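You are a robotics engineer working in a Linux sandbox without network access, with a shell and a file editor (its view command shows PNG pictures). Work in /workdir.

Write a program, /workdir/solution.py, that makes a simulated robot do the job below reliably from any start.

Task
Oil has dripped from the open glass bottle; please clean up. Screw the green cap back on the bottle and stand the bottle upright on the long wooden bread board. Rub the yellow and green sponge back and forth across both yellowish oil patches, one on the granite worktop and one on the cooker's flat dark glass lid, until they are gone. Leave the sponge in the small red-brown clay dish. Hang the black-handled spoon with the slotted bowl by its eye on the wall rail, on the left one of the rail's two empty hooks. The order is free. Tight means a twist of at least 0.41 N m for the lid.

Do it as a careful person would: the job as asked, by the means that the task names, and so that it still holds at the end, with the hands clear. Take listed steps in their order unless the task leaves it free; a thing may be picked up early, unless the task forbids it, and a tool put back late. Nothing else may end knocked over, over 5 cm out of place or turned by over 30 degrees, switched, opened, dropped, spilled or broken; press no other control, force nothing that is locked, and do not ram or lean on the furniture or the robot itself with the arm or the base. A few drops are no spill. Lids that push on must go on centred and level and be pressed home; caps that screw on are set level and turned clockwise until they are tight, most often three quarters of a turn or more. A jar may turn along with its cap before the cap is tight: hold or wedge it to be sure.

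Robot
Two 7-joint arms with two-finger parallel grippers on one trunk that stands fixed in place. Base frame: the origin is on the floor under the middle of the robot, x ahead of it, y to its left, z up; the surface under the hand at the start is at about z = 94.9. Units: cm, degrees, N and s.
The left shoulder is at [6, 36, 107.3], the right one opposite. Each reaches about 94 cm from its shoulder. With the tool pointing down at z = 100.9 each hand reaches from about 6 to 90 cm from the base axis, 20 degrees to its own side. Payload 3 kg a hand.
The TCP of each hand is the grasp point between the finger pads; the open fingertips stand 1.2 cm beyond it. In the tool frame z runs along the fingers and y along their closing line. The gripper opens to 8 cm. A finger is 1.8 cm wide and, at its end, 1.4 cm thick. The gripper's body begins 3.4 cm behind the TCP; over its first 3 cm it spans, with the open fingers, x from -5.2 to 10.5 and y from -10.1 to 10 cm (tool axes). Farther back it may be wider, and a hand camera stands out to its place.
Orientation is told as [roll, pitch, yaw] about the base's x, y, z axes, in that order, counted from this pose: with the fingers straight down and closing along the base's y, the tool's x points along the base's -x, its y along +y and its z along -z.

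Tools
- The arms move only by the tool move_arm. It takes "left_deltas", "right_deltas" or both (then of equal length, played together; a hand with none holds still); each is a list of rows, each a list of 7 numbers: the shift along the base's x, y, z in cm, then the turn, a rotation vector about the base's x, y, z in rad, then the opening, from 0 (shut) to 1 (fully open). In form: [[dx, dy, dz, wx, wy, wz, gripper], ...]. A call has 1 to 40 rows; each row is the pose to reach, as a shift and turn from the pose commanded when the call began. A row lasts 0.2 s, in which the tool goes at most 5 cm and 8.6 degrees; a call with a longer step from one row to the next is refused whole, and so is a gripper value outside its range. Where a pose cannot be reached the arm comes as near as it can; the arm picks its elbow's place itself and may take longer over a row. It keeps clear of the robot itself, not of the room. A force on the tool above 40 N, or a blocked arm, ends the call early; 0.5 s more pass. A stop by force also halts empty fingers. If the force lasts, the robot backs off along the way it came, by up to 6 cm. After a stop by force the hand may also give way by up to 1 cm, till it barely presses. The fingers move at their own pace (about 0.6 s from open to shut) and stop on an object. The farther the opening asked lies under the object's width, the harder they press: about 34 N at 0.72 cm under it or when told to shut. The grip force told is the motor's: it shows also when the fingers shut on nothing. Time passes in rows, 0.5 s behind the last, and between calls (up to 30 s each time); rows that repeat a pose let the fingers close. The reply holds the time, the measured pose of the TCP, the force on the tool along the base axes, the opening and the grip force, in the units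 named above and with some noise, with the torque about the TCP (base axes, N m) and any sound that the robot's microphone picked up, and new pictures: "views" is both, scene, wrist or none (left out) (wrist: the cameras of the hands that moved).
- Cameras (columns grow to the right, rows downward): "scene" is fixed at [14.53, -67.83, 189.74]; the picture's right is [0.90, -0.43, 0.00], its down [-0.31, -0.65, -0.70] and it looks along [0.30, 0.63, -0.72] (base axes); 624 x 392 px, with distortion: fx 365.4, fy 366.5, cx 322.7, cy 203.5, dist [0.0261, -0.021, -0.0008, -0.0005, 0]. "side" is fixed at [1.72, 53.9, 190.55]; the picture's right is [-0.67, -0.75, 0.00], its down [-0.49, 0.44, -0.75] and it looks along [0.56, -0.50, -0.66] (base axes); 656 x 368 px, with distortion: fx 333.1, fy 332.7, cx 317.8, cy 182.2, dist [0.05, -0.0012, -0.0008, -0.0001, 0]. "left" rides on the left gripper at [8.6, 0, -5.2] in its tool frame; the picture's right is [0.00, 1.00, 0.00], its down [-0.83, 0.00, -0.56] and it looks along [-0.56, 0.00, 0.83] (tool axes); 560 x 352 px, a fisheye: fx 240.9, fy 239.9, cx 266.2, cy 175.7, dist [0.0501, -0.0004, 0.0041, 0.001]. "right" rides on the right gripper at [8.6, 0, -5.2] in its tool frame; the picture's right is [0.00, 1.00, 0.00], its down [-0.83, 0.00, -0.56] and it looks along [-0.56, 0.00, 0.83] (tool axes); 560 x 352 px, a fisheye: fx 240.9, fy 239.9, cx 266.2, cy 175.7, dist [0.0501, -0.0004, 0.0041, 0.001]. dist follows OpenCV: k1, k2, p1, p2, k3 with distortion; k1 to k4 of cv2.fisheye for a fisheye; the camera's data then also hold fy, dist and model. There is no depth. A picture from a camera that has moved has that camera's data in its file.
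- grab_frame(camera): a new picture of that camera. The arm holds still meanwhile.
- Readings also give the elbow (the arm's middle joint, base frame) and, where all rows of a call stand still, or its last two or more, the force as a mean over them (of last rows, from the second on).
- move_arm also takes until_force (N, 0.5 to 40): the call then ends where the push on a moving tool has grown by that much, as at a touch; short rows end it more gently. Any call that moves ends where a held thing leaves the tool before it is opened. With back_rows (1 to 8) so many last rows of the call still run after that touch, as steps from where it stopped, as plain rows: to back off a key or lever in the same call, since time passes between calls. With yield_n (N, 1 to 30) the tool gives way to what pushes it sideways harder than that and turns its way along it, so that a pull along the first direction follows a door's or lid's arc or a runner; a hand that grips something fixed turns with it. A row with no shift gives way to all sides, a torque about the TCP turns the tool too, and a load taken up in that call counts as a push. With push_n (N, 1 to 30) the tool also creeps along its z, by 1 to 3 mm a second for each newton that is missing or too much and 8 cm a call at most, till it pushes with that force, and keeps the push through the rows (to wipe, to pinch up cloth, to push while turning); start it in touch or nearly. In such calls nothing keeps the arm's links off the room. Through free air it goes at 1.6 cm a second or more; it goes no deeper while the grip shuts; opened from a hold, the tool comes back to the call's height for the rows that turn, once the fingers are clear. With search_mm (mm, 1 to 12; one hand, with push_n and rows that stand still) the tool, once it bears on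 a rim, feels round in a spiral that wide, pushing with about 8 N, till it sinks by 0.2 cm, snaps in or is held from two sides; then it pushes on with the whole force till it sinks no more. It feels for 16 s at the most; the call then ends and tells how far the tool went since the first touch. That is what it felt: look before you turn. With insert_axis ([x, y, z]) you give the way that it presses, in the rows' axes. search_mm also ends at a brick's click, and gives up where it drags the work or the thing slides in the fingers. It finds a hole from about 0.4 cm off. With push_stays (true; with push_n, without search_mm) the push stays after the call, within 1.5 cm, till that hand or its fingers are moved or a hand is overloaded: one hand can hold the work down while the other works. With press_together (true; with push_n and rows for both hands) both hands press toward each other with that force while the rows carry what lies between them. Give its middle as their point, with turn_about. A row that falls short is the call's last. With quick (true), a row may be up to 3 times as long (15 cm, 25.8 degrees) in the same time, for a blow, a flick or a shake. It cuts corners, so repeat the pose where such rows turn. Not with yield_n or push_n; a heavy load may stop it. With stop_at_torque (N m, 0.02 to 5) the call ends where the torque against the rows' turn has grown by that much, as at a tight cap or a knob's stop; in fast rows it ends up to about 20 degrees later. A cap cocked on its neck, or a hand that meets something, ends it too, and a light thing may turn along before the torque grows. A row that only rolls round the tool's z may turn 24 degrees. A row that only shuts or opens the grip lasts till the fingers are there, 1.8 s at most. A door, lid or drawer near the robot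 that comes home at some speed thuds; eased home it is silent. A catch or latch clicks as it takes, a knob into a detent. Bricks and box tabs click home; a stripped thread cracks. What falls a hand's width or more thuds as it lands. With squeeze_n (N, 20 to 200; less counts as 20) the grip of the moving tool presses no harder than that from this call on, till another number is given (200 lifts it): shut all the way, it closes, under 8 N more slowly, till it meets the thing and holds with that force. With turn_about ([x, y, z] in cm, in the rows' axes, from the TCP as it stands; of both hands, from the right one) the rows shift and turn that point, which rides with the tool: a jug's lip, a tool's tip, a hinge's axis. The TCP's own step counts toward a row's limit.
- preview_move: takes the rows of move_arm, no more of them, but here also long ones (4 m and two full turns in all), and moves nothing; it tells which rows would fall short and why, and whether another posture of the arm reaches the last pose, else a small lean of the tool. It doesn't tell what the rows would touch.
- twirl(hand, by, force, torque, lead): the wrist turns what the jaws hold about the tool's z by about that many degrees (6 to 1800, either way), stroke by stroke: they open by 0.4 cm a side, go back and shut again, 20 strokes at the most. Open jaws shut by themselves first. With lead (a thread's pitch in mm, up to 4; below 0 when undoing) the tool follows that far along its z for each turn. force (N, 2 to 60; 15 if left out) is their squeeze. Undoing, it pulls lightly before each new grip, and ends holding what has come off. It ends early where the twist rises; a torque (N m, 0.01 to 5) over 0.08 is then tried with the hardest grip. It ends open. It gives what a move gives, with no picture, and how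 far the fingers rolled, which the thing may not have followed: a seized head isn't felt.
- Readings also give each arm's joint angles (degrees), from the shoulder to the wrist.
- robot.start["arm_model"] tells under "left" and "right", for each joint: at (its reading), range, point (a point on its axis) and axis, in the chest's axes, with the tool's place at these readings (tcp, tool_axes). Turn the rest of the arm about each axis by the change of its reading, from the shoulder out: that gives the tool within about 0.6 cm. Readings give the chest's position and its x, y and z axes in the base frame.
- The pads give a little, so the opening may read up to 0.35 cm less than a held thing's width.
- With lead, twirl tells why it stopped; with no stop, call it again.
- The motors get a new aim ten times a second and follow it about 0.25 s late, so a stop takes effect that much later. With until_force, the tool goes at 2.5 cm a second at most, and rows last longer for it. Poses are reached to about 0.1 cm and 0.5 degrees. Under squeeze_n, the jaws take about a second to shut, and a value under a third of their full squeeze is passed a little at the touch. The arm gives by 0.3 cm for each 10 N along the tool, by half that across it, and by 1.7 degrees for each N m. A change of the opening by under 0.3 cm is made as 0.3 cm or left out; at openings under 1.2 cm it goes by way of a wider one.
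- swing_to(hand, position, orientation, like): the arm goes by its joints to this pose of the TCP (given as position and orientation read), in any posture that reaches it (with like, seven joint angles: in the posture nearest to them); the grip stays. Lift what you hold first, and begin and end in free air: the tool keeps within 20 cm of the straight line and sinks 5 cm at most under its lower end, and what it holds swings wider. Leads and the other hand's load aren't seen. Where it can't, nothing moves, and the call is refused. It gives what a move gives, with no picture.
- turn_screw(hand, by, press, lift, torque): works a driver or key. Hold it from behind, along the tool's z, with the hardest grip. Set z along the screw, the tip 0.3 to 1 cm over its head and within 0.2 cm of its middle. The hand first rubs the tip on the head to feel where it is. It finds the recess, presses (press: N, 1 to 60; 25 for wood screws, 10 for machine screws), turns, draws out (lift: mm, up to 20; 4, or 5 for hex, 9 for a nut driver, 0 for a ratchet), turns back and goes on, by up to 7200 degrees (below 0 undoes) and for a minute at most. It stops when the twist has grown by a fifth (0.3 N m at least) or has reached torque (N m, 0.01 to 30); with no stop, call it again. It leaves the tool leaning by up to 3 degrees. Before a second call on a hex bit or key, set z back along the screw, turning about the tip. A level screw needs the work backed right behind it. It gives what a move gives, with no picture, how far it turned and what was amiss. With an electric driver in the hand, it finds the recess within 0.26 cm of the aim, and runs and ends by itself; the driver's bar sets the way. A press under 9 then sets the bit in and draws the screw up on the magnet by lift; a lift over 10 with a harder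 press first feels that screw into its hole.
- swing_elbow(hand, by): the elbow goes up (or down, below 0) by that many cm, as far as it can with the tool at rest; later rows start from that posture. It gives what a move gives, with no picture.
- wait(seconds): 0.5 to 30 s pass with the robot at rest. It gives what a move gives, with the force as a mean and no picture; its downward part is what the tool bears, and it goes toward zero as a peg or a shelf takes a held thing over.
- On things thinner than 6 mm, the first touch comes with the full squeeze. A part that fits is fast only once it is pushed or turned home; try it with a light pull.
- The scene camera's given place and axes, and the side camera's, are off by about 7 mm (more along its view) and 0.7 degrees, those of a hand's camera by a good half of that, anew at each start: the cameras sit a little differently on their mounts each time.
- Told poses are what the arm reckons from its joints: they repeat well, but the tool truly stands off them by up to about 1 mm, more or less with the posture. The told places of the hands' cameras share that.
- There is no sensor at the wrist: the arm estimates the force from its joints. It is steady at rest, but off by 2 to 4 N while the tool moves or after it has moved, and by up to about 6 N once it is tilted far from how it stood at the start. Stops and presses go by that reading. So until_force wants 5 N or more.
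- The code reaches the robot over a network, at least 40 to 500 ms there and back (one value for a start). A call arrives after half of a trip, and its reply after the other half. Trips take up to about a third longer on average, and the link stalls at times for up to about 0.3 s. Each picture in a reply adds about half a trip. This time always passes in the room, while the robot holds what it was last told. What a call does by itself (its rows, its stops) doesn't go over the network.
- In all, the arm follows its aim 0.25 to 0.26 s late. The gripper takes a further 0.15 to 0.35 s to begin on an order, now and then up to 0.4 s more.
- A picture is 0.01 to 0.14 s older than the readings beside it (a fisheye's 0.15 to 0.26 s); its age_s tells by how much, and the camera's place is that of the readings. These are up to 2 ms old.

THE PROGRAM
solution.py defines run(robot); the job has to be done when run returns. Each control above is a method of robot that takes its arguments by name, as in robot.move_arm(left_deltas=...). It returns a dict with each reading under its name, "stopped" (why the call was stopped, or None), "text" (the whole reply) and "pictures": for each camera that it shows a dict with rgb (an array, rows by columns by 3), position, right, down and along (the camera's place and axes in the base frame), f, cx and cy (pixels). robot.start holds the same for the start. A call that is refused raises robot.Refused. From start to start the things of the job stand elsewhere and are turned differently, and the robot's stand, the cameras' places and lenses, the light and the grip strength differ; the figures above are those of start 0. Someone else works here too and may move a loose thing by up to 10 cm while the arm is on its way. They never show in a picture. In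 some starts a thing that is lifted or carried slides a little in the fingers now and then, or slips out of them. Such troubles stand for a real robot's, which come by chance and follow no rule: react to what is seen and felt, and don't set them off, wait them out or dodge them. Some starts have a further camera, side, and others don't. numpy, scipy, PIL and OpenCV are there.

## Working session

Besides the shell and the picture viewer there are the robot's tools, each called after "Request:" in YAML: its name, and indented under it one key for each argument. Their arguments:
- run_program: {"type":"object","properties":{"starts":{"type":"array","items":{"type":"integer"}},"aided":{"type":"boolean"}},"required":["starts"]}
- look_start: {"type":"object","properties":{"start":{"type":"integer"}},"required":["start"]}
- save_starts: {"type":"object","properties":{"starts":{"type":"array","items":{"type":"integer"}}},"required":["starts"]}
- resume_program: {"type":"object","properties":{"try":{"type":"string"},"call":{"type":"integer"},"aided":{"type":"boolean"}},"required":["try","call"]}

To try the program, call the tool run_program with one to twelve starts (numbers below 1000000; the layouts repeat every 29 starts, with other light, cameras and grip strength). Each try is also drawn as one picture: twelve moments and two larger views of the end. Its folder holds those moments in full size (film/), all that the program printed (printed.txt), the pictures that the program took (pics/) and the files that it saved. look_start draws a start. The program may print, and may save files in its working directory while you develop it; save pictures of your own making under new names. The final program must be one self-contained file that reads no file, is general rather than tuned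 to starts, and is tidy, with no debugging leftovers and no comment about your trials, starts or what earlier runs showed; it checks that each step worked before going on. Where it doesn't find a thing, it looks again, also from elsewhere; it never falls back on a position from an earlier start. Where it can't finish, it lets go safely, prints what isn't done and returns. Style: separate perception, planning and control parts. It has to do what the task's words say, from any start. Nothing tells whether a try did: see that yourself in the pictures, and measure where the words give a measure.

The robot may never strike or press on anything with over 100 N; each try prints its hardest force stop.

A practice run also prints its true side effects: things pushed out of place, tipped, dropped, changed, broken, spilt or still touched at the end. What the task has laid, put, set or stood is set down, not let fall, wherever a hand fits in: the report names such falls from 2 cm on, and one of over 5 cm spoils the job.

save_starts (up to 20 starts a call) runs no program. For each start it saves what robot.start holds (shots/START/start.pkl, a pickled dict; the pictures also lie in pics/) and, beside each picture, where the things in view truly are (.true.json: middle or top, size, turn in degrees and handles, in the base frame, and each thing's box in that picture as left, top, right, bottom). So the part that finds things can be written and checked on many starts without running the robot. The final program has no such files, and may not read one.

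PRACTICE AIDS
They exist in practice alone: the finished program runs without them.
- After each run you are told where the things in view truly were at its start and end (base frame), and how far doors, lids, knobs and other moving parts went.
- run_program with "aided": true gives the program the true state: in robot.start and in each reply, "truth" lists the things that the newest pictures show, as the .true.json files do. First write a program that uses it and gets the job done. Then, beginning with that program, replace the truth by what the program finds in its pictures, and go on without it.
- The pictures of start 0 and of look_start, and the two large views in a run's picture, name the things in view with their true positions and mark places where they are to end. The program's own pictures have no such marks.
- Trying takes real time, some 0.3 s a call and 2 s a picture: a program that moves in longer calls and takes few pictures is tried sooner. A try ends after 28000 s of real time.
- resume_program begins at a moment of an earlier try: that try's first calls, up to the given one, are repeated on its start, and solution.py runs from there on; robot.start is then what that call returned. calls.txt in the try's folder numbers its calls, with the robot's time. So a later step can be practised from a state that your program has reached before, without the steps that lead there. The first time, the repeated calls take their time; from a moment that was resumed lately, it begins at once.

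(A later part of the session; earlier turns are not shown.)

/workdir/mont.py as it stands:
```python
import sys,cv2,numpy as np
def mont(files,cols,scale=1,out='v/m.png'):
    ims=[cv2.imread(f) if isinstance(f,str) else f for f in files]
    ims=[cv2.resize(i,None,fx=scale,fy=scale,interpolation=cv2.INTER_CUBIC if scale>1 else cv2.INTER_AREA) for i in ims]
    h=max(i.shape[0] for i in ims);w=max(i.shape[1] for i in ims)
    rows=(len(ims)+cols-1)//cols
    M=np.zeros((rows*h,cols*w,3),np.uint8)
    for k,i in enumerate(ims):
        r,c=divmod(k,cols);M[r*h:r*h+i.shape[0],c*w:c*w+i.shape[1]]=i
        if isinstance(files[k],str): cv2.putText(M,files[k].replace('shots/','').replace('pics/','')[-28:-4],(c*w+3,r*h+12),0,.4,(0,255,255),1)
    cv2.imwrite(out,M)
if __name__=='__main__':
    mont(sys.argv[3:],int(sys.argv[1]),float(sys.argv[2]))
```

```bash
cd /workdir && cat src/d_rail.py src/e_held.py src/f_plan.py
```

```text
# ======================================================================================
# Perception: the wall rail
# ======================================================================================

def rail_plane(view):
    """A point in the plane through the camera and the wall rail, a long dark bar along y."""
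    sheet = Sheet([WALL_DISTANCE, 0, 0], EZ, EY, (130, 155), (-18, 22), 0.1)
    level = np.median(np.log(view.sample(sheet.points).mean(axis=-1) + 15), axis=1)
    level = ndimage.uniform_filter1d(level, int(2 * RAIL_RADIUS / sheet.step) | 1)
    apart = int(3 * RAIL_RADIUS / sheet.step)
    contrast = np.minimum(np.roll(level, apart), np.roll(level, -apart)) - level
    row = np.argmax(contrast[apart:-apart]) + apart
    if contrast[row] < 0.4:
        return None
    (offset,), _ = peak(-level[row - 4:row + 5])
    return sheet.place([row - 4 + offset, 0])


def rail_profile(view, point, x, ys):
    """Along the rail, were it this far ahead: its height, and how brightly the hooks' loops stand out on it."""
    z = view.position[2] + (point[2] - view.position[2]) * (x - view.position[0]) / (point[0] - view.position[0])
    strip = np.stack(np.broadcast_arrays(x, ys, z + np.array([[-0.2], [0.0], [0.2]])), axis=-1)
    level = np.log(view.sample(strip).mean(axis=(0, 2)) + 15)
    bar = ndimage.grey_opening(level, int(1.4 / (ys[1] - ys[0])))
    dark = bar < np.median(bar[np.abs(ys) < 18]) + 0.75
    return z, (level - bar) * ndimage.binary_opening(dark, np.ones(len(ys) // 4))


def handle_edges(view, crook):
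    """How strongly long upright edges, as of a hanging utensil, show under a hook."""
    strip = Sheet(crook, -EZ, EY, (3.0, 13.0), (-1.3, 1.3), 0.1)
    level = np.log(view.sample(strip.points).mean(axis=-1) + 15)
    across, along = np.diff(level, axis=1), np.diff(level, axis=0)[:, 8:-8]
    return np.abs(np.median(across, axis=0)).mean() / (np.abs(along).mean() + 0.005)


def find_hook(views):
    """The front of the rail at the left one of its two empty hooks."""
    planes = [(view, point) for view in views if (point := rail_plane(view)) is not None]
    if len({view.hand for view, _ in planes}) < 2:
        return None
    xs, ys = WALL_DISTANCE + np.arange(-15, 15, 0.25), np.arange(-45, 45, 0.05)

    def loops_at(x):
        heights, loops = zip(*(rail_profile(view, point, x, ys) for view, point in planes))
        return np.mean(heights), ndimage.gaussian_filter1d(np.mean(loops, axis=0), 3)

    (index,), _ = peak(np.array([(loops_at(x)[1] ** 2).sum() for x in xs]))
    x = np.interp(index, np.arange(len(xs)), xs)
    z, loops = loops_at(x)
    found, _ = signal.find_peaks(loops, height=0.25 * loops.max(), distance=60)
    hooks = [np.array([x, ys[k], z]) for k in found]
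    edges = np.array([np.median([handle_edges(view, hook + HOOK_CROOK) for view, _ in planes]) for hook in hooks])
    return hooks[np.argsort(edges)[:2].max()] if len(hooks) > 2 else None


def spoon_hangs(view, hook):
    """Whether the black handle shows straight under the hook."""
    strip = Sheet(hook + HOOK_CROOK, -EZ, EY, (3.5, 12.5), (-3.0, 3.0), 0.1)
    level = np.percentile(view.sample(strip.points).max(axis=-1), 75, axis=0)
    return level[15:-15].min() < 0.55 * np.percentile(level, 80)


# ======================================================================================
# Perception: things in the hand
# ======================================================================================

def cap_in_hand(view, tool, depth):
    """The middle of the held cap's lower rim in the tool's frame, if that lies `depth` beyond the TCP."""
    values, quality = fit_outline(view, cap_colour(view.rgb, least_green=0.0),
                                  lambda v: cylinder(tool.place([*v, depth]), CAP_RADIUS, -CAP_HEIGHT, tool.axes),
                                  np.zeros(2), (0.2, 0.1))
    return np.array([*values, depth]) if quality > 0.4 else None


def eye_pattern(scale, step):
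    """A filter for the edge directions on the eight-sided eye, as against those just inside and outside it."""
    span = np.arange(-int(2.2 / step), int(2.2 / step) + 1) * step / scale
    offset = span[:, None] + 1j * span
    normal = np.exp(1j * (np.floor(np.angle(offset) / (np.pi / 4)) + 0.5) * np.pi / 4)
    off_wire = np.abs((offset / normal).real - EYE_RADIUS) - EYE_WIRE / 2
    wire, beside = off_wire < 0, (off_wire >= 0) & (off_wire < 0.15)
    return (wire / wire.sum() - 0.7 * beside / beside.sum()) / normal ** 2


def eye_in_hand(view, tool, depth):
    """The middle of the held spoon's eye in the tool's frame, sought about `depth` beyond the TCP."""
    sheet = Sheet(tool.place([0, 0, depth]), tool.axes[:, 0], tool.axes[:, 1], (2.5, 9.3), (-2.2, 2.2), 0.025)
    level = sheet.blur(np.log(view.sample(sheet.points).mean(axis=-1) + 15), 0.02)
    along, across = np.gradient(level)
    slope = (along + 1j * across) * ndimage.minimum_filter(view.frames(sheet.points), 7)
    directions = slope ** 2 / (np.abs(slope) ** 2 + 0.02 ** 2)
    scales = np.arange(0.76, 1.35, 0.02)
    matches = [peak(signal.fftconvolve(directions, eye_pattern(scale, sheet.step), "same").real) for scale in scales]
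    (place, score), scale = max(zip(matches, scales), key=lambda match: match[0][1])
    eye = view.position + (sheet.place(place) - view.position) / scale
    return (eye - tool.position) @ tool.axes if score > 0.27 else None


# ======================================================================================
# Planning: reach and clearance
# ======================================================================================

SHOULDER = {hand: np.array([6.0, 36.0 * SIDE[hand], 107.3]) for hand in HANDS}
WRIST_BACK, WRIST_ASIDE = 20.7, 8.8
LEAST_STRETCH, FULL_STRETCH = 25.5, 70.6  # from shoulder to wrist, with some play left in the elbow
TRAVEL_LEVEL = BOARD_TOP + BOTTLE_HEIGHT + 5.5
CABINET_UNDERSIDE, CABINET_BEARING, CABINET_DISTANCE = 152.0, 70.0, 63.0  # the wall cabinet on the left

# Each thing is made of upright prisms: offset along its length, half sizes, rounding, top over its middle.
PRISMS = {
    "bottle": [(0, (0, 0), BOTTLE_RADIUS, 19.5), (0, (0, 0), CAP_RADIUS, BOTTLE_HEIGHT + 0.4)],
    "cap": [(0, (0, 0), CAP_RADIUS, CAP_HEIGHT / 2)],
    "sponge": [(0, np.divide(SPONGE_SIZE[:2], 2), 0, SPONGE_SIZE[2] / 2)],
    "dish": [(0, (0, 0), DISH_RADIUS + 1.2, 0.3)],
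    "board": [(0, np.divide(BOARD_SIZE[:2], 2), 0, 0.3)],
    "oil": [(0, (0, 0), 2.5, 0.0)],
    "spoon": [(5.0, (13.0, 0.3), 0.8, 0.5), (HANDLE_TO_BOWL, (1.0, 0), BOWL_RADIUS, 0.9)],
}


@dataclass
class Hold:
    """How a thing is taken from above."""
    offset: tuple  # the TCP from the thing's middle: along its length and up
    opening: float
    widths: tuple  # the least and the most that the grip reads when it holds the thing
    squeeze: float
    hover: float  # the height of the close look before the grip
    headroom: float = 1.4  # between the carried thing and what it passes over


HOLDS = {
    "bottle": Hold((0.0, BOTTLE_HEIGHT - 1.7), FULL_OPENING, (2.2, 3.6), 200, 7.0),
    "cap": Hold((0.0, CAP_HEIGHT / 2), 5.2, (2.85, 3.5), 200, 7.0),
    "sponge": Hold((0.0, 0.3), FULL_OPENING, (1.0, 5.0), 20, 10.5, 2.0),
    "spoon": Hold((-0.8, 0.6), 4.0, (1.2, 1.9), 200, 6.0),
}


def wrist_place(hand, pose):
    flange = pose.drawn_back(WRIST_BACK).position
    aside = (SHOULDER[hand] - flange) @ pose.axes * (1, 1, 0)
    return flange + WRIST_ASIDE * pose.axes @ unit(aside)


def stretch(hand, pose):
    return distance(wrist_place(hand, pose), SHOULDER[hand])


def spare_reach(hand, pose):
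    return min(FULL_STRETCH - stretch(hand, pose), stretch(hand, pose) - LEAST_STRETCH)


def fouls_cabinet(hand, pose):
    wrist = wrist_place(hand, pose)
    return wrist[2] > CABINET_UNDERSIDE - 10 and wrist @ heading(CABINET_BEARING) > CABINET_DISTANCE - 19


def within_reach(hand, pose):
    """The pose, drawn in towards the shoulder and out from under the wall cabinet as far as need be."""
    while stretch(hand, pose) > FULL_STRETCH:
        pose = pose.shifted(0.25 * unit(at_height(SHOULDER[hand] - pose.position, 0)))
    while fouls_cabinet(hand, pose):
        pose = pose.shifted(-0.25 * heading(CABINET_BEARING))
    return pose


def arm_balls(hand, pose, opening):
    """Balls that enclose fingers, hand, camera, wrist and forearm: a middle and a radius in each row."""
    local = [(8, 0, -6.6, 2.8), (4, 0, -9, 3), (0, 0, -12, 6), (0, 0, -18, 5.5), (0, 0, -24, 5.5)]
    local += [(x, y, -6.6, 3.2) for x in (-2, 0) for y in (-7, -3.5, 0, 3.5, 7)]
    for side in (1, -1):
        local += [(0, side * (opening / 2 + 0.7), 0.3, 1.0), (0, side * (opening / 2 + 2.0), -2.2, 1.5)]
    local = np.array(local)
    wrist = wrist_place(hand, pose)
    forearm = [(*(wrist + along * unit(SHOULDER[hand] + 30 * EZ - wrist)), radius)
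               for along, radius in ((0, 12), (10, 12), (22, 9))]
    return np.vstack([np.column_stack([pose.place(local[:, :3]), local[:, 3]]), forearm])


def footprint_balls(name, thing):
    """Balls that cover a thing where it would lie."""
    balls = []
    for offset, (half_length, half_width), rounding, _ in PRISMS[name]:
        for along in np.linspace(offset - half_length, offset + half_length, int(half_length) + 1):
            balls.append((*at_height(thing.centre + along * heading(thing.yaw), WORKTOP), half_width + rounding))
    return np.array(balls)


def outside(thing, half_sizes, points, offset=0.0):
    """How far points lie outside a level rectangle; below 0 inside it."""
    beyond = np.abs(((points - thing.centre) @ turn(EZ, thing.yaw))[..., :2] - (offset, 0)) - half_sizes
    return np.linalg.norm(np.maximum(beyond, 0), axis=-1) + np.minimum(beyond.max(axis=-1), 0)


def clearance(things, balls, but=()):
    """The least gap between the balls and the things."""
    gaps = [100.0]
    for name, thing in things.items():
        for offset, half_sizes, rounding, top in PRISMS[name] if name not in but else ():
            aside = outside(thing, half_sizes, balls[:, :3], offset) - rounding
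            over = balls[:, 2] - thing.centre[2] - top
            gap = np.where((aside > 0) & (over > 0), np.hypot(aside, over), np.maximum(aside, over))
            gaps.append((gap - balls[:, 3]).min())
    return min(gaps)


def along_path(poses, count=6):
    return [a.towards(b, share) for a, b in zip(poses, poses[1:]) for share in np.linspace(0, 1, count)]


def tool_yaw(hand, pose):
    """The yaw of a downward tool, counted within the turn that this hand's wrist allows."""
    middle = bearing(pose.position - SHOULDER[hand]) - 45 * SIDE[hand]
    return middle + wrap(bearing(pose.axes[:, 1]) - 90 - middle)


def route(things, hand, start, goal, but=()):
    """Poses that lead a downward tool to a goal: low where that is clear, else over the bottle's height."""
    halfway = (tool_yaw(hand, start) + tool_yaw(hand, goal)) / 2
    for level in (0, TRAVEL_LEVEL):
        level = min(max(level, start.position[2], goal.position[2]), TRAVEL_LEVEL)
        first, last = (within_reach(hand, pose.at_height(max(level, pose.position[2]))) for pose in (start, goal))
        poses = [first, last, goal]
        if abs(halfway - tool_yaw(hand, start)) > 80:
            poses.insert(1, Pose((first.position + last.position) / 2, pointing_down(halfway)))
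        balls = np.vstack([arm_balls(hand, pose, FULL_OPENING) for pose in along_path(poses[:-1], 12)])
        if clearance(things, balls, but) > 3.0:
            break
    return poses


# ======================================================================================
# Planning: the poses of the job
# ======================================================================================

def mirrored(x, y, z, pitch=0.0, yaw=0.0):
    """A pose of the left hand, and its mirror image for the right."""
    return {hand: Pose(np.array([x, SIDE[hand] * y, z], float), pointing_down(SIDE[hand] * yaw, pitch))
            for hand in HANDS}


READY = mirrored(40, 20, 127)
PARKED = {"left": mirrored(34, 42, 121)["left"], "right": mirrored(38, 57, 127)["right"]}
WORKTOP_VIEWS = [mirrored(48, 18, 127, 30), mirrored(45, 24, 127, 15, -75), READY, mirrored(48, 18, 127, 25, 75)]
FURTHER_WORKTOP_VIEWS = [mirrored(62, 16, 129, -8, -25), mirrored(64, 25, 129, -8), mirrored(36, 31, 127, 20), READY]
RAIL_VIEWS = [mirrored(48, 22, 139, -55), mirrored(52, 14, 139, -55)]
FURTHER_RAIL_VIEWS = [mirrored(56, 18, 137, -55), mirrored(60, 14, 136, -60)]


def viewing_pose(hand, point):
    """A pose from which the camera looks down on a point ahead of it."""
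    yaw = bearing(point - SHOULDER[hand])
    return Pose(point - 3 * heading(yaw) + 8 * EZ, pointing_down(yaw, -20))


def hold_pose(name, thing, yaw):
    along, up = HOLDS[name].offset
    return Pose(thing.centre + along * heading(thing.yaw) + up * EZ, pointing_down(yaw))


def plan_grasp(things, hand, name):
    """The grasp from above that keeps clear of the other things with the least turn of the wrist."""
    thing = things[name]
    natural = 0.8 * bearing(thing.centre - SHOULDER[hand])
    yaws = {"spoon": [thing.yaw], "sponge": [thing.yaw, thing.yaw + 180]}.get(name, np.arange(-90, 91, 15))

    def merit(pose):
        gap = clearance(things, arm_balls(hand, pose, HOLDS[name].opening), but=[name])
        return min(gap, 1.2) - abs(tool_yaw(hand, pose) - natural) / 200

    return max((hold_pose(name, thing, yaw) for yaw in yaws), key=merit)


def plan_rest(things, name, hands):
    """A free place on the granite for a held thing, where these hands reach it."""
    held = things[name]
    yaws = {"spoon": (0, 30, 60, 90), "sponge": (0, 90)}.get(name, (0,))

    def merit(place):
        reach = min(spare_reach(hand, hold_pose(name, place, 0).raised(HOLDS[name].hover)) for hand in hands)
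        room = clearance(things, footprint_balls(name, place), but=[name])
        arms = min(clearance(things, arm_balls(hand, hold_pose(name, place, place.yaw).raised(3), FULL_OPENING), [name])
                   for hand in hands)
        return min(reach, room, arms, 5.0) - distance(place.centre, held.centre) / 40 - abs(place.yaw) / 200

    z = {"bottle": WORKTOP, "cap": WORKTOP + CAP_HEIGHT / 2, "sponge": WORKTOP + SPONGE_SIZE[2] / 2,
         "spoon": HANDLE_LEVEL}[name]
    return max((Thing(np.array([x, y, z]), yaw) for x in range(39, 64, 3) for y in range(-21, 28, 3) for yaw in yaws),
               key=merit)


def carry_height(things, name, goal):
    """How far a thing must be lifted from the worktop to pass over what lies on its way."""
    start = things[name]
    places = [Thing(start.centre + share * (goal.centre - start.centre), start.yaw + share * wrap(goal.yaw - start.yaw))
              for share in np.linspace(0, 1, 30)]
    balls = np.vstack([footprint_balls(name, place) for place in places])
    tops = [thing.centre[2] + PRISMS[other][-1][3] for other, thing in things.items()
            if other not in (name, "bottle") and clearance({other: thing}, balls) < 3.0]
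    return max(tops + [BOARD_TOP]) - WORKTOP + HOLDS[name].headroom


def board_places(board):
    """Places where the bottle stands well inside the board."""
    half_length, half_width = np.divide(BOARD_SIZE[:2], 2) - BOTTLE_RADIUS - 2.2
    return [Thing(at_height(board.centre + along * heading(board.yaw) + across * heading(board.yaw + 90), BOARD_TOP))
            for along in np.linspace(-half_length, half_length, 19)
            for across in np.linspace(-half_width, half_width, 7)]


def holder_path(bottle):
    """The left hand's way to a level grip round the bottle's body."""
    yaw = max(bearing(bottle.centre - SHOULDER["left"]) - 33, -80)
    grip = Pose(bottle.centre + 8.5 * EZ, pointing_level(yaw)).drawn_back(0.4)
    return [READY["left"].shifted(5 * EX + 4 * EY), grip.drawn_back(22).raised(12), grip.drawn_back(10), grip]


def capper_pose(bottle):
    return Pose(bottle.centre + (BOTTLE_HEIGHT + 4.0) * EZ, pointing_down())


def plan_capping_place(things):
    """Where on the board the left hand can hold the bottle and the right hand fetch and turn the cap."""
    board = things["board"]
    fetching = arm_balls("right", hold_pose("cap", things["cap"], 0), HOLDS["cap"].opening) if "cap" in things else None

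    def merit(place):
        room = clearance(things, footprint_balls("bottle", place), but=["bottle", "board"])
        if fetching is not None:
            room = min(room, clearance({"bottle": place}, fetching))
        inside = -outside(board, np.divide(BOARD_SIZE[:2], 2), place.centre) - BOTTLE_RADIUS
        reach = min(spare_reach("right", capper_pose(place)), spare_reach("left", holder_path(place)[-1]) - 2)
        return min(room, inside, reach) + 0.02 * (inside + reach)

    return max(board_places(board), key=merit)


def hanging_path(hand, hook):
    """The way on which the hand turns the spoon upright and brings its eye before the hook."""
    side, z = SIDE[hand], (hook + HOOK_TIP)[2] - HANDLE_TO_EYE - HOLDS["spoon"].offset[0]
    halfway = turn(unit(EX - EZ), 90 * side) @ DOWN
    steps = [((-37, 22), DOWN), ((-26, 14), halfway), ((-14, 6), pointing_level(0)), ((-6, 0), pointing_level(0))]
    return [Pose(at_height(hook + (x, side * y, 0), z - 2 * (axes is DOWN)), axes) for (x, y), axes in steps]


def lifting_path(hand, grasp, goal):
    """The way on which the hand draws the spoon out from under the hanging utensils and lifts it."""
    clear = grasp.raised(4.0).shifted(min(goal.position[0] - grasp.position[0], 0) * EX)
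    return [grasp.raised(3.0), clear, within_reach(hand, clear.at_height(goal.position[2]))]


def hanging_reach(hand, hook):
    return spare_reach(hand, hanging_path(hand, hook)[-1].shifted((5.3, 0, -1.7))) - 1.0


def plan_hanger(things, hook):
    """The hand that hangs the spoon: one that reaches the hook, and the spoon too if it can."""
    def merit(hand):
        fetching = spare_reach(hand, hold_pose("spoon", things["spoon"], 0))
        return hanging_reach(hand, hook) > 0, min(fetching, hanging_reach(hand, hook))

    return max(HANDS, key=merit)


def plan_final_place(things, hook):
    """Where on the board the capped bottle is out of the way of the work that follows."""
    balls = [arm_balls("right", PARKED["right"], FULL_OPENING)]
    if "sponge" in things:
        balls += [arm_balls("right", hold_pose("sponge", things["sponge"], yaw), FULL_OPENING) for yaw in (-60, 0, 60)]
    if "spoon" in things and hook is not None:
        hand = plan_hanger(things, hook)
        balls.append(arm_balls(hand, hold_pose("spoon", things["spoon"], things["spoon"].yaw), FULL_OPENING))
        path = hanging_path(hand, hook)
        for pose in along_path(path + [path[-1].shifted((6, 0, -2))]):
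            spoon = pose.place([(-along, 0, 0) for along in (10, 15, 20, 23)])
            balls += [arm_balls(hand, pose, FULL_OPENING), np.column_stack([spoon, np.full(4, BOWL_RADIUS)])]
    balls, bottle = np.vstack(balls), things["bottle"]
    deepest = max(things["board"].centre[0] + 1, bottle.centre[0])

    def merit(place):
        way = np.vstack([footprint_balls("bottle", Thing(xyz)) for xyz in np.linspace(bottle.centre, place.centre, 12)])
        room = min(clearance({"bottle": place}, balls), 3 * clearance(things, way, but=["bottle", "board"]))
        reach = spare_reach("left", holder_path(place)[-1])
        return min(room, 3 * reach, 7.0) - distance(place.centre, bottle.centre) / 30

    return max([bottle] + [place for place in board_places(things["board"]) if place.centre[0] <= deepest], key=merit)


def threading_pose(eye, depth, place):
    """The tool's pose with which the spoon hangs straight down and its eye is at this place."""
    tilt = np.degrees(np.arctan2(eye[2] - depth, eye[0]))
    axes = pointing_level(0) @ turn(EY, tilt)
    return Pose(place - axes @ eye, axes)


def plan_sponge_place(things):
    return Thing(at_height(things["dish"].centre, DISH_FLOOR + SPONGE_SIZE[2] / 2))


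def rubbing_path(patch, start):
    """Strokes from side to side over the whole patch. They widen, to take up what earlier ones have pushed aside."""
    low, high = patch.min(axis=0), patch.max(axis=0)
    middle = (low[0] + high[0]) / 2
    places = []
    for count, lane in enumerate((0.0, 0.0, 1.5, -1.5, -2.0, 2.0, 0.0)):
        beyond = 0.75 * count - 1.5
        places += [(middle + lane, low[1] - beyond), (middle + lane, high[1] + beyond)]
    return [Pose(at_height(xy, start.position[2]), start.axes) for xy in places + [start.position]]
```

```bash
cd /workdir && cat src/g_rig.py; cat t31.py; cat dv.py; cat dev/wrap.py
```

```text
# ======================================================================================
# Control: the arms
# ======================================================================================

ROW_TIME, ROW_TURN = 0.2, 8.0
MOST_ROWS, MOST_TURN = 40, 175.0  # in one call


def eased_shares(length):
    """Shares of a way that is `length` full rows long, with a gentle start and end."""
    for count in itertools.count(1):
        steps = np.minimum(np.minimum(np.arange(count) + 1, count - np.arange(count)), 3) / 3
        if steps.sum() >= length:
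            return np.cumsum(steps) / steps.sum()


def rows_between(start, goal, speed):
    turning = np.degrees(np.linalg.norm(rotation_between(start.axes, goal.axes)))
    length = max(distance(start.position, goal.position) / (speed * ROW_TIME), turning / ROW_TURN)
    return [start.towards(goal, share) for share in eased_shares(length)] if length > 0.002 else []


class Rig:
    """The robot, commanded in poses."""

    def __init__(self, robot):
        self.robot = robot
        self.reading = robot.start
        self.opening = {hand: FULL_OPENING for hand in HANDS}
        self.mount = {hand: np.zeros(6) for hand in HANDS}
        self.balance = {hand: np.ones(3) for hand in HANDS}
        self.ready_posture = {}

    def call(self, control, **arguments):
        try:
            self.reading = getattr(self.robot, control)(**arguments)
        except self.robot.Refused as refusal:
            raise Trouble(f"the robot refused to move: {refusal}") from None
        return self.reading

    def pose(self, hand):
        turned = Rotation.from_euler("xyz", self.reading[f"{hand}_orientation"], degrees=True).as_matrix()
        return Pose(np.array(self.reading[f"{hand}_position"], float), turned @ DOWN)

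    def width(self, hand):
        return self.reading[f"{hand}_grip_width"]

    def rows(self, hand, track):
        """As many rows as fit into one call, for a track that begins where the hand is."""
        rows, gripper = [], self.opening[hand] / FULL_OPENING
        for pose in track[1:MOST_ROWS + 1]:
            rotation = rotation_between(track[0].axes, pose.axes)
            if np.linalg.norm(rotation) > np.radians(MOST_TURN):
                break
            rows.append(np.hstack([pose.position - track[0].position, rotation, gripper]).tolist())
        return rows

    def play(self, tracks, **options):
        """Lead hands through equally many poses, a row each; the reason if that was stopped."""
        tracks = {hand: [self.pose(hand)] + track for hand, track in tracks.items()}
        while True:
            rows = {hand: self.rows(hand, track) for hand, track in tracks.items()}
            count = min(map(len, rows.values()))
            if count == 0:
                return None
            deltas = {f"{hand}_deltas": rows[hand][:count] for hand in rows}
            stopped = self.call("move_arm", **deltas, **options)["stopped"]
            if stopped:
                return stopped
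            tracks = {hand: track[count:] for hand, track in tracks.items()}

    def move(self, hand, *poses, speed=22.0, **options):
        legs = zip((self.pose(hand),) + poses, poses)
        track = [row for start, goal in legs for row in rows_between(start, goal, speed)]
        stopped = self.play({hand: track}, **options)
        if stopped or distance(self.pose(hand).position, poses[-1].position) > 2.0:
            raise Trouble(f"the {hand} arm didn't get where it was sent: {stopped or 'it fell short'}")

    def move_both(self, goals):
        tracks = {hand: rows_between(self.pose(hand), goal, 22.0) for hand, goal in goals.items()}
        count = max(map(len, tracks.values()))
        stopped = self.play({hand: track + [goals[hand]] * (count - len(track)) for hand, track in tracks.items()})
        if stopped:
            raise Trouble(f"the arms didn't get where they were sent: {stopped}")

    def get_ready(self):
        """Take both hands to their ready poses, and elbows that have wandered back to where they first were."""
        self.move_both(READY)
        for hand in HANDS:
            joints = np.array(self.reading[f"{hand}_joint angles"], float)
            posture = self.ready_posture.setdefault(hand, joints)
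            if np.abs(joints - posture).max() > 14:
                with suppress(Trouble):
                    self.call("swing_to", hand=hand, position=READY[hand].position.tolist(), orientation=[0, 0, 0],
                              like=posture.tolist())

    def feel(self, hand, goal, speed, force=6.0):
        """Go slowly towards a pose; whether a touch ended that."""
        start = self.pose(hand)
        count = min(int(distance(start.position, goal.position) / (speed * ROW_TIME)) + 1, MOST_ROWS)
        return bool(self.play({hand: [start.towards(goal, (n + 1) / count) for n in range(count)]}, until_force=force))

    def grip(self, hand, opening, squeeze=200):
        self.opening[hand] = opening
        self.play({hand: [self.pose(hand)] * 2}, squeeze_n=squeeze)

    def look(self, *hands):
        """What these hands' cameras see once the arms are at rest."""
        self.play({hand: [self.pose(hand)] for hand in hands}, views="wrist")
        return [View(hand, self.reading["pictures"][hand], self.mount[hand], self.balance[hand]) for hand in hands]

    def calibrate(self, views):
        self.mount = calibrate_mounts(views)
        self.balance = {hand: calibrate_balance([view for view in views if view.hand == hand]) for hand in HANDS}
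        for view in views:
            view.rgb *= self.balance[view.hand]


import dv
from dv import *
def perturb(vs,mode):
    rng=np.random.default_rng(0)
    for v in vs:
        x=v.rgb
        if mode[0]=='g': x=120*(np.maximum(x,0)/120)**float(mode[1:])
        if mode[0]=='s': m=x.mean(-1,keepdims=True);x=np.maximum(m+(x-m)*float(mode[1:]),0)
        if mode[0]=='b': x=cv2.GaussianBlur(x,(0,0),float(mode[1:]))
        if mode[0]=='n': x=np.maximum(x+rng.normal(0,float(mode[1:]),x.shape),0)
        if mode[0]=='r': x=x*(float(mode[1:]),1,1)
        v.rgb=x.astype(np.float32)
    return vs
def full(): return [d for d in sorted(glob.glob('runs/0*')) if int(d[5:8])>=8 and int(d[5:8]) not in (11,13) and os.path.exists(d+'/log.txt') and 'look_round' in open(d+'/log.txt').read(3000)]
def row(d,mode):
    vs,mk=survey(d);vs=perturb(vs,mode);n=int(d.split('start')[1]);T=truth(n);o=at_height(np.array(T['6']['top'])-[84.8,-13,137.1],0)
    sheet=work_area(WORKTOP);c,seen=mosaic(vs,sheet);r={};bad=[]
    for lid,p in((False,(40,-10)),(True,(50,-47))):
        s,_=patch_score(sheet,*oil_contrast(sheet,c,surface_area(sheet,c,seen,lid),lid));nr=distance(sheet.points[...,:2]-o[:2],p)<6
        r['lid+' if lid else 'gr+']=s[nr].max();r['lid-' if lid else 'gr-']=s[~nr].max()
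        q=find_patch(vs,lid)
        if q is None: bad.append('patch')
        else: r['lidsize' if lid else 'grsize']=np.abs(np.r_[q.min(0)[:2]-o[:2]-p+(3.4,4.1),q.max(0)[:2]-o[:2]-p-(3.1,4.3)]).max()
    sh=work_area(WORKTOP+COLLAR_HEIGHT,.2);seen=np.array([v.sees(sh.points) for v in vs]);s=(np.array([collar_score(v,sh) for v in vs])*seen).sum(0)/np.sqrt(np.maximum(seen.sum(0),1))
    nr=distance(sh.points[...,:2],T['bottle']['centre'][:2])<3;r['bot+']=s[nr].max()*10;r['bot-']=s[~nr].max()*10
    for k,f,t in(('cap',find_cap,o+(52,-15,0)),('sponge',lambda v:find_sponge(v,WORKTOP),T['sponge']['centre']),('dish',find_dish,T['dish']['centre']),('board',find_board,T['board']['centre']),('spoon',find_spoon,np.array(T['spoon']['centre'])-[8.25,0,0])):
        q=f(vs)
        if q is None: bad.append(k)
        else:
            r[k]=distance(q.centre[:2],t[:2])
            if r[k]>1.5 or (k=='spoon' and abs(q.yaw)>8): bad.append(k+'WRONG')
    return n,r,bad
if __name__=='__main__':
  for mode in sys.argv[1:]:
    R=[row(d,mode) for d in full()]
    print(mode,len(R),' '.join('%s %.2f..%.2f(%d)'%(k,min(x),max(x),[n for n,r,b in R if r.get(k)==(min(x) if '+' in k else max(x))][0]) for k in R[0][1] for x in [[r[k] for n,r,b in R if k in r]]),[(n,b) for n,r,b in R if b],flush=True)
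import glob,json,os,sys,time,pickle
for f in sorted(glob.glob('/workdir/src/*.py')): exec(compile(open(f).read(),f,'exec'))
from mont import mont
np.set_printoptions(precision=2,suppress=True,linewidth=200)
def load(f):
    f=f[:-4] if f.endswith('.png') else f
    d=json.load(open(f+'.json'));d['rgb']=cv2.imread(f+'.png')[...,::-1].copy();return d
def V(f,m=None):
    h='left' if 'left' in os.path.basename(f) else 'right'
    return View(h,load(f),np.zeros(6) if m is None else m[h])
def u8(a): 
    a=np.clip(a,0,255).astype(np.uint8)
    return np.ascontiguousarray(a[...,::-1]) if a.ndim==3 else cv2.cvtColor(a,cv2.COLOR_GRAY2BGR)
def truth(s):
    T={}
    for f in glob.glob(f'/workdir/shots/{s%29}/pics/*.true.json'):
        for t in json.load(open(f))['things']: T[t['name'].split()[-1]]=t
    return T
def pics(d): return sorted(glob.glob(f'{d}/pics/*_left.png')+glob.glob(f'{d}/pics/*_right.png'))
def survey(d,pat='00[0-6]'):
    fs=sorted(glob.glob(f'{d}/pics/{pat}_[lr]*.png')) if '004_' in d else pics(d)[2:10]
    c=f'{d}/cal.pkl'.replace('/','_');c='v/'+c
    if os.path.exists(c): m,bal=pickle.load(open(c,'rb'))
    else:
        vs=[V(f) for f in fs];m=calibrate_mounts(vs) if len(vs)>2 else {h:np.zeros(6) for h in HANDS};bal={h:calibrate_balance([v for v in vs if v.hand==h]) for h in HANDS};pickle.dump((m,bal),open(c,'wb'))
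    def mk(f):
        f=f if '/' in f else f'{d}/pics/{f}'
        h='left' if 'left' in os.path.basename(f) else 'right';return View(h,load(f),m[h],bal[h])
    return [mk(f) for f in fs],mk

def listing(d):
    for f in pics(d):
        j=json.load(open(f[:-4]+'.json'));print(os.path.basename(f),np.array(j['position']),np.array(j['along']))
def near(d,p,r=3):
    return [f for f in pics(d) if distance(json.load(open(f[:-4]+'.json'))['position'],p)<r]
def surveys(d):
    P=pics(d);first=json.load(open(P[2][:-4]+'.json'))['position']
    return [P[P.index(f):P.index(f)+8] for f in near(d,first,1.0)]


# ---- development logging ----
import traceback as _tb, time as _time
np.set_printoptions(precision=2, suppress=True, linewidth=250)
def _log(*a):
    with open('log.txt', 'a') as f: print(*a, file=f)
class _Proxy:
    def __init__(s, r): s.r = r; s.start = r.start; s.Refused = r.Refused; s.n = 0; s.T = {}; s.truth(r.start)
    def truth(s, r):
        for t in r.get('truth') or []:
            if not any(k in t['name'] for k in ('bottle', 'sponge', 'dish', 'board', 'slotted', 'lid')) or 'rail' in t['name']: continue
            c = np.array(list(t.get('centre', t.get('top'))) + [t.get('tilt', 0) / 10, t.get('yaw', 0) / 30])
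            if t['name'] not in s.T or np.abs(c - s.T[t['name']]).max() > 0.15:
                s.T[t['name']] = c; _log('      T', t['name'].split()[-1], c[:3], 'tilt', t.get('tilt'), 'yaw', t.get('yaw'))
    def __getattr__(s, name):
        def f(**k):
            w = '/'.join(x.name for x in _tb.extract_stack() if x.name in dir(Job) + dir(Rig) and x.name not in ('do', 'attempt', 'play', 'call'))
            s.n += 1
            try: r = getattr(s.r, name)(**k)
            except Exception as e: _log(s.n, w, 'REFUSED', e); raise
            hs = [h for h in HANDS if h + '_deltas' in k or k.get('hand') == h]
            for h in hs:
                _log(s.n, 't%.1f' % r['time'], w, h[0].upper(), r[h + '_position'], r[h + '_orientation'], 'F', r[h + '_force'], 'M', r[h + '_ft_torque'], 'w', r[h + '_grip_width'], r[h + '_grasp_force'], 'q', np.round(r[h + '_joint angles']).astype(int), r['stopped'] or '', r.get('fingers rolled', ''))
            if 'search_mm' in k or name == 'twirl' or 'sound' in r['text'] or 'heard' in r['text']: _log('   >>', ' | '.join(l for l in r['text'].split('\n') if not l.startswith(('left_', 'right_', 'chest', 'time'))))
            s.truth(r)
            return r
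        return f
def _spy(name):
    g = globals()[name]
    def f(*a, **k):
        globals()['DBG'] = None; t = _time.process_time(); r = g(*a, **k); o = r
        if name == 'find_patch' and r is not None: o = (r.mean(0), np.ptp(r, axis=0))
        if isinstance(r, Thing): o = (r.centre, round(float(r.yaw), 1))
        d = globals()['DBG']
        if d is not None and name == 'find_patch': d = d[1]
        _log('    =', name, str(o).replace('array', ''), '' if d is None else str(d).replace('array', '').replace('np.float64', ''), '%.1fs' % (_time.process_time() - t)); return r
    globals()[name] = f
for _n in [n for n in list(globals()) if n.startswith(('find_', 'calibrate_', 'plan_')) and n != 'plan_grasp'] + ['oil_left', 'spoon_hangs', 'cap_in_hand', 'eye_in_hand']: _spy(_n)
_run = run
_print = print
def print(*a, **k):
    _print(*a, **k)
    if 'file' not in k: _log('!!', *a)
def run(robot):
    try:
        j = Job(_Proxy(robot)); print(j.do())
        j.park('left')
        for p in j.patches.values():
            j.go('right', Pose(p.mean(0) + (0, 3, 14), DOWN)); j.rig.look('right')
    except Exception: _log(_tb.format_exc()); raise
```

```bash
cd /workdir && cat src/h_job.py
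```

```text
# ======================================================================================
# Control: the job
# ======================================================================================

ATTEMPTS = 7
CAP_TORQUES = (0.6, 0.55, 0.5)  # N m; the later ones serve if a grip slips under the first
OPENING_IN_DISH = 6.9
THINGS = ("board", "dish", "bottle", "cap", "sponge", "spoon")
SURFACES = {"granite": False, "cooker lid": True}


class Job:
    """The steps of the job. Each starts from what was last seen and raises Trouble if it fails."""

    def __init__(self, robot):
        self.rig = Rig(robot)
        self.calibrated = False
        self.things = {}
        self.held = {}
        self.hook = None
        self.patches = {}
        self.wiped = set()
        self.cap_state = "off"

    # ---------------------------------------------------------------------------- looking

    def views_from(self, stations):
        views = []
        for station in stations:
            self.rig.move_both(station)
            views += self.rig.look(*HANDS)
        return views

    def support_under(self, place):
        """The level of what bears a thing at this place."""
        board, dish = self.things.get("board"), self.things.get("dish")
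        if board and outside(board, np.divide(BOARD_SIZE[:2], 2), place) < 0:
            return BOARD_TOP
        return DISH_FLOOR if dish and distance(place[:2], dish.centre[:2]) < DISH_RADIUS else WORKTOP

    def find(self, name, views):
        known = self.things.get(name)
        if name == "spoon":
            return find_spoon(views, known if len(views) == 1 else None)
        if name not in ("bottle", "sponge"):
            return {"board": find_board, "dish": find_dish, "cap": find_cap}[name](views)
        finder = find_sponge if name == "sponge" else find_bottle if self.cap_state == "off" else find_capped_bottle
        level = self.support_under(known.centre) if known else WORKTOP
        thing = finder(views, level)
        if thing and self.support_under(thing.centre) != level:
            return finder(views, self.support_under(thing.centre))
        return thing

    def survey(self, names, surfaces=()):
        """Find things and oil patches from above; what is missing is sought from further places."""
        names, surfaces, views = list(names), list(surfaces), []
        self.rig.get_ready()
        for stations in (WORKTOP_VIEWS, FURTHER_WORKTOP_VIEWS):
            views += self.views_from(stations)
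            if not self.calibrated:
                self.rig.calibrate(views)
                self.calibrated = True
            found = {name: self.find(name, views) for name in names}
            self.things.update({name: thing for name, thing in found.items() if thing})
            names = [name for name in names if not found[name]]
            found = {surface: find_patch(views, SURFACES[surface]) for surface in surfaces}
            self.patches.update({surface: patch for surface, patch in found.items() if patch is not None})
            surfaces = [surface for surface in surfaces if found[surface] is None]
            if not names and not surfaces:
                break
        if "granite" in self.patches:
            self.things["oil"] = Thing(self.patches["granite"].mean(axis=0))
        self.rig.get_ready()
        return views

    def survey_rail(self):
        views = []
        for stations in (RAIL_VIEWS, FURTHER_RAIL_VIEWS):
            views += self.views_from(stations)
            self.hook = find_hook(views)
            if self.hook is not None:
                break
        self.rig.get_ready()

    def known(self, name):
        if name not in self.things:
            raise Trouble(f"the {name} wasn't found")
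        return self.things[name]

    def look_again(self, hand, name):
        """Find a thing anew with one camera; whether it is still where it was thought to be."""
        before, thing = self.known(name), self.find(name, self.rig.look(hand))
        if thing is None:
            raise Trouble(f"the {name} isn't where it was")
        self.things[name] = thing
        turned = name in ("sponge", "spoon") and abs(wrap(thing.yaw - before.yaw, 180)) > 8
        return distance(thing.centre, before.centre) < 1.2 and not turned

    # --------------------------------------------------------------------------- handling

    def go(self, hand, goal):
        """Take a downward hand to a pose in free air."""
        start, goal = self.rig.pose(hand), within_reach(hand, goal)
        self.rig.move(hand, *route(self.things, hand, start, goal, self.held.values()))

    def park(self, hand):
        if distance(self.rig.pose(hand).position, PARKED[hand].position) > 2.0:
            self.go(hand, PARKED[hand])

    def holds(self, hand):
        least, most = HOLDS[self.held[hand]].widths
        return least < self.rig.width(hand) < most

    def check_hold(self, hand):
        if not self.holds(hand):
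            raise Trouble(f"the {self.held[hand]} isn't in the {hand} hand as it should be")

    def opening_for(self, name):
        return OPENING_IN_DISH if self.support_under(self.known(name).centre) == DISH_FLOOR else HOLDS[name].opening

    def hover_over(self, hand, name):
        """Bring the open hand over a thing, following it till a close look shows it in place."""
        self.rig.opening[hand] = self.opening_for(name)
        self.park(OTHER[hand])
        for _ in range(4):
            self.go(hand, plan_grasp(self.things, hand, name).raised(HOLDS[name].hover))
            if self.look_again(hand, name):
                return
        raise Trouble(f"the {name} is somewhere else at each look")

    def take(self, hand, name):
        self.hover_over(hand, name)
        grasp = plan_grasp(self.things, hand, name)
        if spare_reach(hand, grasp) < -0.6:
            raise Trouble(f"the {name} is out of the {hand} hand's reach")
        self.rig.move(hand, grasp.raised(3.0), speed=10.0)
        self.rig.feel(hand, grasp, 2.5, force=9.0)
        if distance(self.rig.pose(hand).position, grasp.position) > 0.8:
            raise Trouble(f"the fingers met something on their way round the {name}")
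        self.held[hand] = name
        self.rig.grip(hand, 0.0, HOLDS[name].squeeze)
        self.check_hold(hand)

    def carry(self, hand, place):
        """Take the held thing, low, to above a place; the tool's pose with which it would rest there."""
        name, tool = self.held[hand], self.rig.pose(hand)
        goal = hold_pose(name, place, place.yaw)
        level = goal.position[2] - self.support_under(place.centre) + WORKTOP + carry_height(self.things, name, place)
        above_goal = within_reach(hand, goal.at_height(level))
        self.rig.move(hand, *route(self.things, hand, tool, above_goal, set(PRISMS) - {"bottle"} | {name}), speed=14.0)
        self.things[name] = place
        self.check_hold(hand)
        return goal

    def put_down(self, hand, goal):
        """Lower the held thing till it is borne, let go and rise."""
        name = self.held[hand]
        self.rig.move(hand, goal.raised(1.4), speed=10.0)
        if not self.rig.feel(hand, goal.raised(-1.0), 1.0):
            raise Trouble(f"nothing bears the {name}")
        self.check_hold(hand)
        if name == "bottle":
            self.rig.grip(hand, self.rig.width(hand) + 1.0)
        in_dish = self.support_under(goal.position) == DISH_FLOOR
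        self.rig.grip(hand, OPENING_IN_DISH if in_dish else HOLDS[name].opening)
        del self.held[hand]
        self.rig.move(hand, goal.raised(3.0), within_reach(hand, goal.raised(HOLDS[name].hover)), speed=12.0)

    def lay_aside(self, hand, hands):
        self.put_down(hand, self.carry(hand, plan_rest(self.things, self.held[hand], hands)))

    def fetch(self, hand, name):
        """Take a thing; if it lies too far off, the other hand brings it nearer first."""
        if spare_reach(hand, hold_pose(name, self.known(name), 0).raised(3.0 * (name == "bottle"))) < 0:
            self.take(OTHER[hand], name)
            self.lay_aside(OTHER[hand], HANDS)
        self.take(hand, name)

    def carry_onto(self, hand, support, plan):
        """Carry the held thing to its planned place on the board or the dish, wherever that now stands."""
        for _ in range(3):
            goal = self.carry(hand, plan(self.things))
            before = self.things[support]
            seen = find_past_load(*self.rig.look(hand), support, before)
            if seen is None:
                break
            if distance(seen.centre, before.centre) < 1.3:
                return goal
            self.things[support] = seen
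        raise Trouble(f"the {support} isn't where it was")

    def let_go(self, hand):
        """Set down what the hand holds, open it and take it out of the way."""
        if hand in self.held and self.holds(hand):
            with suppress(Trouble):
                self.lay_aside(hand, [hand])
        if hand in self.held and self.rig.width(hand) > 0.3:
            for _ in range(3):
                if self.rig.feel(hand, self.rig.pose(hand).at_height(WORKTOP + FINGERTIP), 2.5):
                    break
        self.held.pop(hand, None)
        if self.rig.opening[hand] == 0.0:
            self.rig.grip(hand, min(self.rig.width(hand) + 4.5, FULL_OPENING))
        self.go(hand, PARKED[hand])

    # ------------------------------------------------------------------------- the bottle

    def stand_bottle_on_board(self):
        self.known("board")
        self.fetch("right", "bottle")
        self.put_down("right", self.carry_onto("right", "board", plan_capping_place))
        if not self.look_again("right", "bottle"):
            raise Trouble("the bottle doesn't stand where it was set down")

    @contextmanager
    def bottle_held(self):
        """The left hand grips the bottle's body, while the right hand watches from above."""
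        try:
            self.go("left", holder_path(self.things["bottle"])[0])
            self.rig.opening["left"] = FULL_OPENING
            self.rig.move("left", *holder_path(self.things["bottle"])[1:3])
            if not self.look_again("right", "bottle"):
                raise Trouble("the bottle has moved")
            grip = holder_path(self.things["bottle"])[-1]
            self.rig.move("left", grip.drawn_back(5.0), speed=12.0)
            if self.rig.feel("left", grip, 2.5, force=9.0):
                raise Trouble("the fingers met the bottle on their way round it")
            self.rig.grip("left", 0.0)
            if abs(self.rig.width("left") - 2 * BOTTLE_RADIUS) > 0.6:
                raise Trouble("the left hand missed the bottle")
            yield
        finally:
            tool = self.rig.pose("left")
            if self.rig.opening["left"] == 0.0:
                self.rig.grip("left", FULL_OPENING)
            self.rig.move("left", tool.drawn_back(8.0), speed=10.0)
            clear = tool.drawn_back(20.0).at_height(BOARD_TOP + 20.5)
            self.rig.move("left", clear, holder_path(self.things["bottle"])[0])

    def set_cap_on(self, depth, gripped):
        """Centre the held cap on the bottle's mouth and lower it onto the thread."""
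        (view,), tool = self.rig.look("right"), self.rig.pose("right")
        bottle, rim = self.find("bottle", [view]), cap_in_hand(view, tool, depth)
        if bottle is None or rim is None or distance(rim, gripped) > 0.35:
            raise Trouble("the cap has slid in the fingers")
        self.things["bottle"] = bottle
        on_mouth = Pose(bottle.centre + BOTTLE_HEIGHT * EZ - DOWN @ rim, DOWN)
        self.rig.move("right", on_mouth.raised(0.6), speed=5.0)
        self.rig.feel("right", on_mouth.raised(-1.6), 0.7)
        if self.rig.pose("right").position[2] > on_mouth.position[2] - 0.45:
            self.rig.play({"right": [self.rig.pose("right")] * 2}, push_n=8, search_mm=5)
        self.check_hold("right")
        if not 0.45 < on_mouth.position[2] - self.rig.pose("right").position[2] < 1.5:
            raise Trouble("the cap didn't go onto the bottle's mouth")
        del self.held["right"], self.things["cap"]
        self.cap_state = "on"

    def tighten_cap(self):
        for torque in CAP_TORQUES:
            stopped = self.rig.call("twirl", hand="right", by=720, force=30, torque=torque, lead=3)["stopped"]
            self.rig.opening["right"] = HOLDS["cap"].opening
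            if stopped and "rose to the torque" in stopped:
                self.cap_state = "tight"
                return
        raise Trouble("the cap didn't get tight")

    def shift_bottle(self):
        """With the left hand's grip, stand the bottle where it is out of the way."""
        place = plan_final_place(self.things, self.hook)
        if distance(place.centre, self.things["bottle"].centre) > 1.0:
            goal = holder_path(place)[-1]
            self.rig.move("left", self.rig.pose("left").raised(1.0), goal.raised(1.0), speed=10.0)
            self.things["bottle"] = place
            self.rig.feel("left", goal.raised(-0.4), 0.7)

    def cap_bottle(self):
        if self.cap_state == "off":
            self.known("cap")
            if distance(self.known("bottle").centre, plan_capping_place(self.things).centre) > 3.0:
                self.stand_bottle_on_board()
            self.fetch("right", "cap")
            (view,), tool = self.rig.look("right"), self.rig.pose("right")
            depth = tool.position[2] - self.things["cap"].centre[2] + CAP_HEIGHT / 2
            gripped = cap_in_hand(view, tool, depth)
            if gripped is None or abs(gripped[0]) > 0.6:
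                raise Trouble("the cap isn't in the middle of the fingers")
        self.go("right", capper_pose(self.things["bottle"]))
        self.look_again("right", "bottle")
        with self.bottle_held():
            try:
                if self.cap_state == "off":
                    self.set_cap_on(depth, gripped)
                elif self.cap_state == "on":
                    self.look_again("right", "bottle")
                    self.rig.move("right", capper_pose(self.things["bottle"]).raised(-3.5), speed=4.0)
                if self.cap_state == "on":
                    self.tighten_cap()
            finally:
                level = capper_pose(self.things["bottle"]).position[2]
                self.rig.move("right", self.rig.pose("right").at_height(level), speed=8.0)
            self.park("right")
            self.shift_bottle()
        self.park("left")
        self.go("right", viewing_pose("right", self.things["bottle"].centre + BOTTLE_HEIGHT * EZ))
        self.look_again("right", "bottle")

    # ------------------------------------------------------------------------- the sponge

    def rub(self, patch):
        place = Thing(at_height(patch.mean(axis=0), WORKTOP + SPONGE_SIZE[2] / 2))
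        goal = self.carry("right", place)
        self.rig.move("right", goal.raised(1.0), speed=10.0)
        if not self.rig.feel("right", goal.raised(-1.3), 2.0):
            raise Trouble("the sponge didn't meet the surface")
        self.check_hold("right")
        self.rig.move("right", *rubbing_path(patch, self.rig.pose("right")), speed=15.0, push_n=7)
        self.things["sponge"] = Thing(at_height(self.rig.pose("right").position, place.centre[2]))
        self.check_hold("right")

    def wipe_patches(self):
        oily = [surface for surface in reversed(SURFACES) if surface in self.patches and surface not in self.wiped]
        if oily:
            self.fetch("right", "sponge")
            for surface in oily:
                self.rub(self.patches[surface])
            self.lay_aside("right", HANDS)
            self.go("right", READY["right"])
            views = self.survey(["dish", "sponge"])
            self.wiped.update(name for name in oily if oil_left(views, self.patches[name], SURFACES[name]) < 0.5)
        for surface in SURFACES:
            if surface not in self.wiped:
                state = "isn't gone" if surface in self.patches else "wasn't found"
                raise Trouble(f"the oil on the {surface} {state}")

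    def sponge_is_stowed(self):
        off = self.known("sponge").centre - plan_sponge_place(self.things).centre
        return np.linalg.norm(off) < 2.0 and abs(off[2]) < 0.5

    def stow_sponge(self):
        self.known("dish")
        if self.sponge_is_stowed():
            self.hover_over("left", "sponge")
        if not self.sponge_is_stowed():
            self.fetch("left", "sponge")
            self.put_down("left", self.carry_onto("left", "dish", plan_sponge_place))
            self.look_again("left", "sponge")
        if not self.sponge_is_stowed():
            raise Trouble("the sponge doesn't lie flat in the dish")

    # -------------------------------------------------------------------------- the spoon

    def thread_eye(self, hand, depth):
        """Pass the eye over the hook's tip and lower it into the crook; whether the hook bears it."""
        (view,), tool = self.rig.look(hand), self.rig.pose(hand)
        eye = eye_in_hand(view, tool, depth)
        if eye is None or abs(eye[2] - depth) > 1.3:
            raise Trouble("the spoon has turned in the fingers")
        tip, crook = self.hook + HOOK_TIP, self.hook + HOOK_CROOK
        places = tip - 1.5 * EX, tip + 0.3 * EX, crook + 0.3 * EZ, crook - 1.4 * EZ
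        before, over_tip, over_crook, under_crook = (threading_pose(eye, depth, place) for place in places)
        self.rig.move(hand, before, speed=5.0)
        if not self.rig.feel(hand, over_tip, 1.5, force=8.0) and not self.rig.feel(hand, over_crook, 1.5, force=8.0):
            if self.rig.feel(hand, under_crook, 0.6):
                self.check_hold(hand)
                return True
            self.rig.move(hand, over_crook, over_tip, speed=2.0)
        self.rig.move(hand, before, tool, speed=3.0)
        return False

    def hang_spoon(self):
        if self.hook is None:
            self.survey_rail()
        if self.hook is None:
            raise Trouble("the hook wasn't found")
        self.known("spoon")
        hand = plan_hanger(self.things, self.hook)
        path = hanging_path(hand, self.hook)
        self.fetch(hand, "spoon")
        depth = self.rig.pose(hand).position[2] - self.things["spoon"].centre[2]
        self.rig.move(hand, *lifting_path(hand, self.rig.pose(hand), path[0]), speed=14.0)
        self.check_hold(hand)
        self.go(hand, path[0])
        try:
            self.rig.move(hand, *path[1:])
            if not any(self.thread_eye(hand, depth) for _ in range(2)):
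                raise Trouble("the spoon's eye didn't go over the hook")
            self.rig.grip(hand, HOLDS["spoon"].opening)
            del self.held[hand]
            self.rig.move(hand, self.rig.pose(hand).drawn_back(4.0), path[-1].drawn_back(6.0), speed=8.0)
            if not any(spoon_hangs(*self.rig.look(hand), self.hook) for _ in range(4)):
                raise Trouble("the spoon doesn't hang on its hook")
        finally:
            here = self.rig.pose(hand).position
            self.rig.move(hand, *[pose for pose in path[:0:-1] if pose.position[0] < here[0]], path[0])

    # -------------------------------------------------------------------------- the whole

    def attempt(self, step, names):
        """Do a step; after trouble, let go, look round and try again. The last trouble if it stays undone."""
        trouble = None
        for _ in range(ATTEMPTS):
            try:
                if trouble:
                    self.survey([name for name in names if name != "cap" or self.cap_state == "off"],
                                SURFACES.keys() - self.patches.keys())
                step()
                return None
            except Exception as error:  # whatever went wrong, the hands have to be made safe
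                trouble = error
                print(f"Trouble: {trouble}.")
                for hand in sorted(HANDS, key=self.held.__contains__):
                    with suppress(Trouble):
                        self.let_go(hand)
        return trouble

    def look_round(self):
        self.rig.move_both(mirrored(32, 22, 138))
        self.survey(THINGS, SURFACES)
        self.survey_rail()

    def do(self):
        """Do the whole job; a list of what isn't done."""
        self.attempt(self.look_round, [])
        steps = [
            ("the bottle isn't capped and on the board", self.cap_bottle, ["board", "dish", "bottle", "cap", "sponge"]),
            ("the oil isn't wiped up", self.wipe_patches, ["dish", "sponge"]),
            ("the sponge isn't in the dish", self.stow_sponge, ["dish", "sponge"]),
            ("the spoon isn't on its hook", self.hang_spoon, ["dish", "spoon"]),
        ]
        troubles = [(failure, self.attempt(step, names)) for failure, step, names in steps]
        return [f"{failure} ({trouble})" for failure, trouble in troubles if trouble]


def run(robot):
    undone = Job(robot).do()
    print("Not done: " + "; ".join(undone) + "." if undone else "The job is done.")
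```

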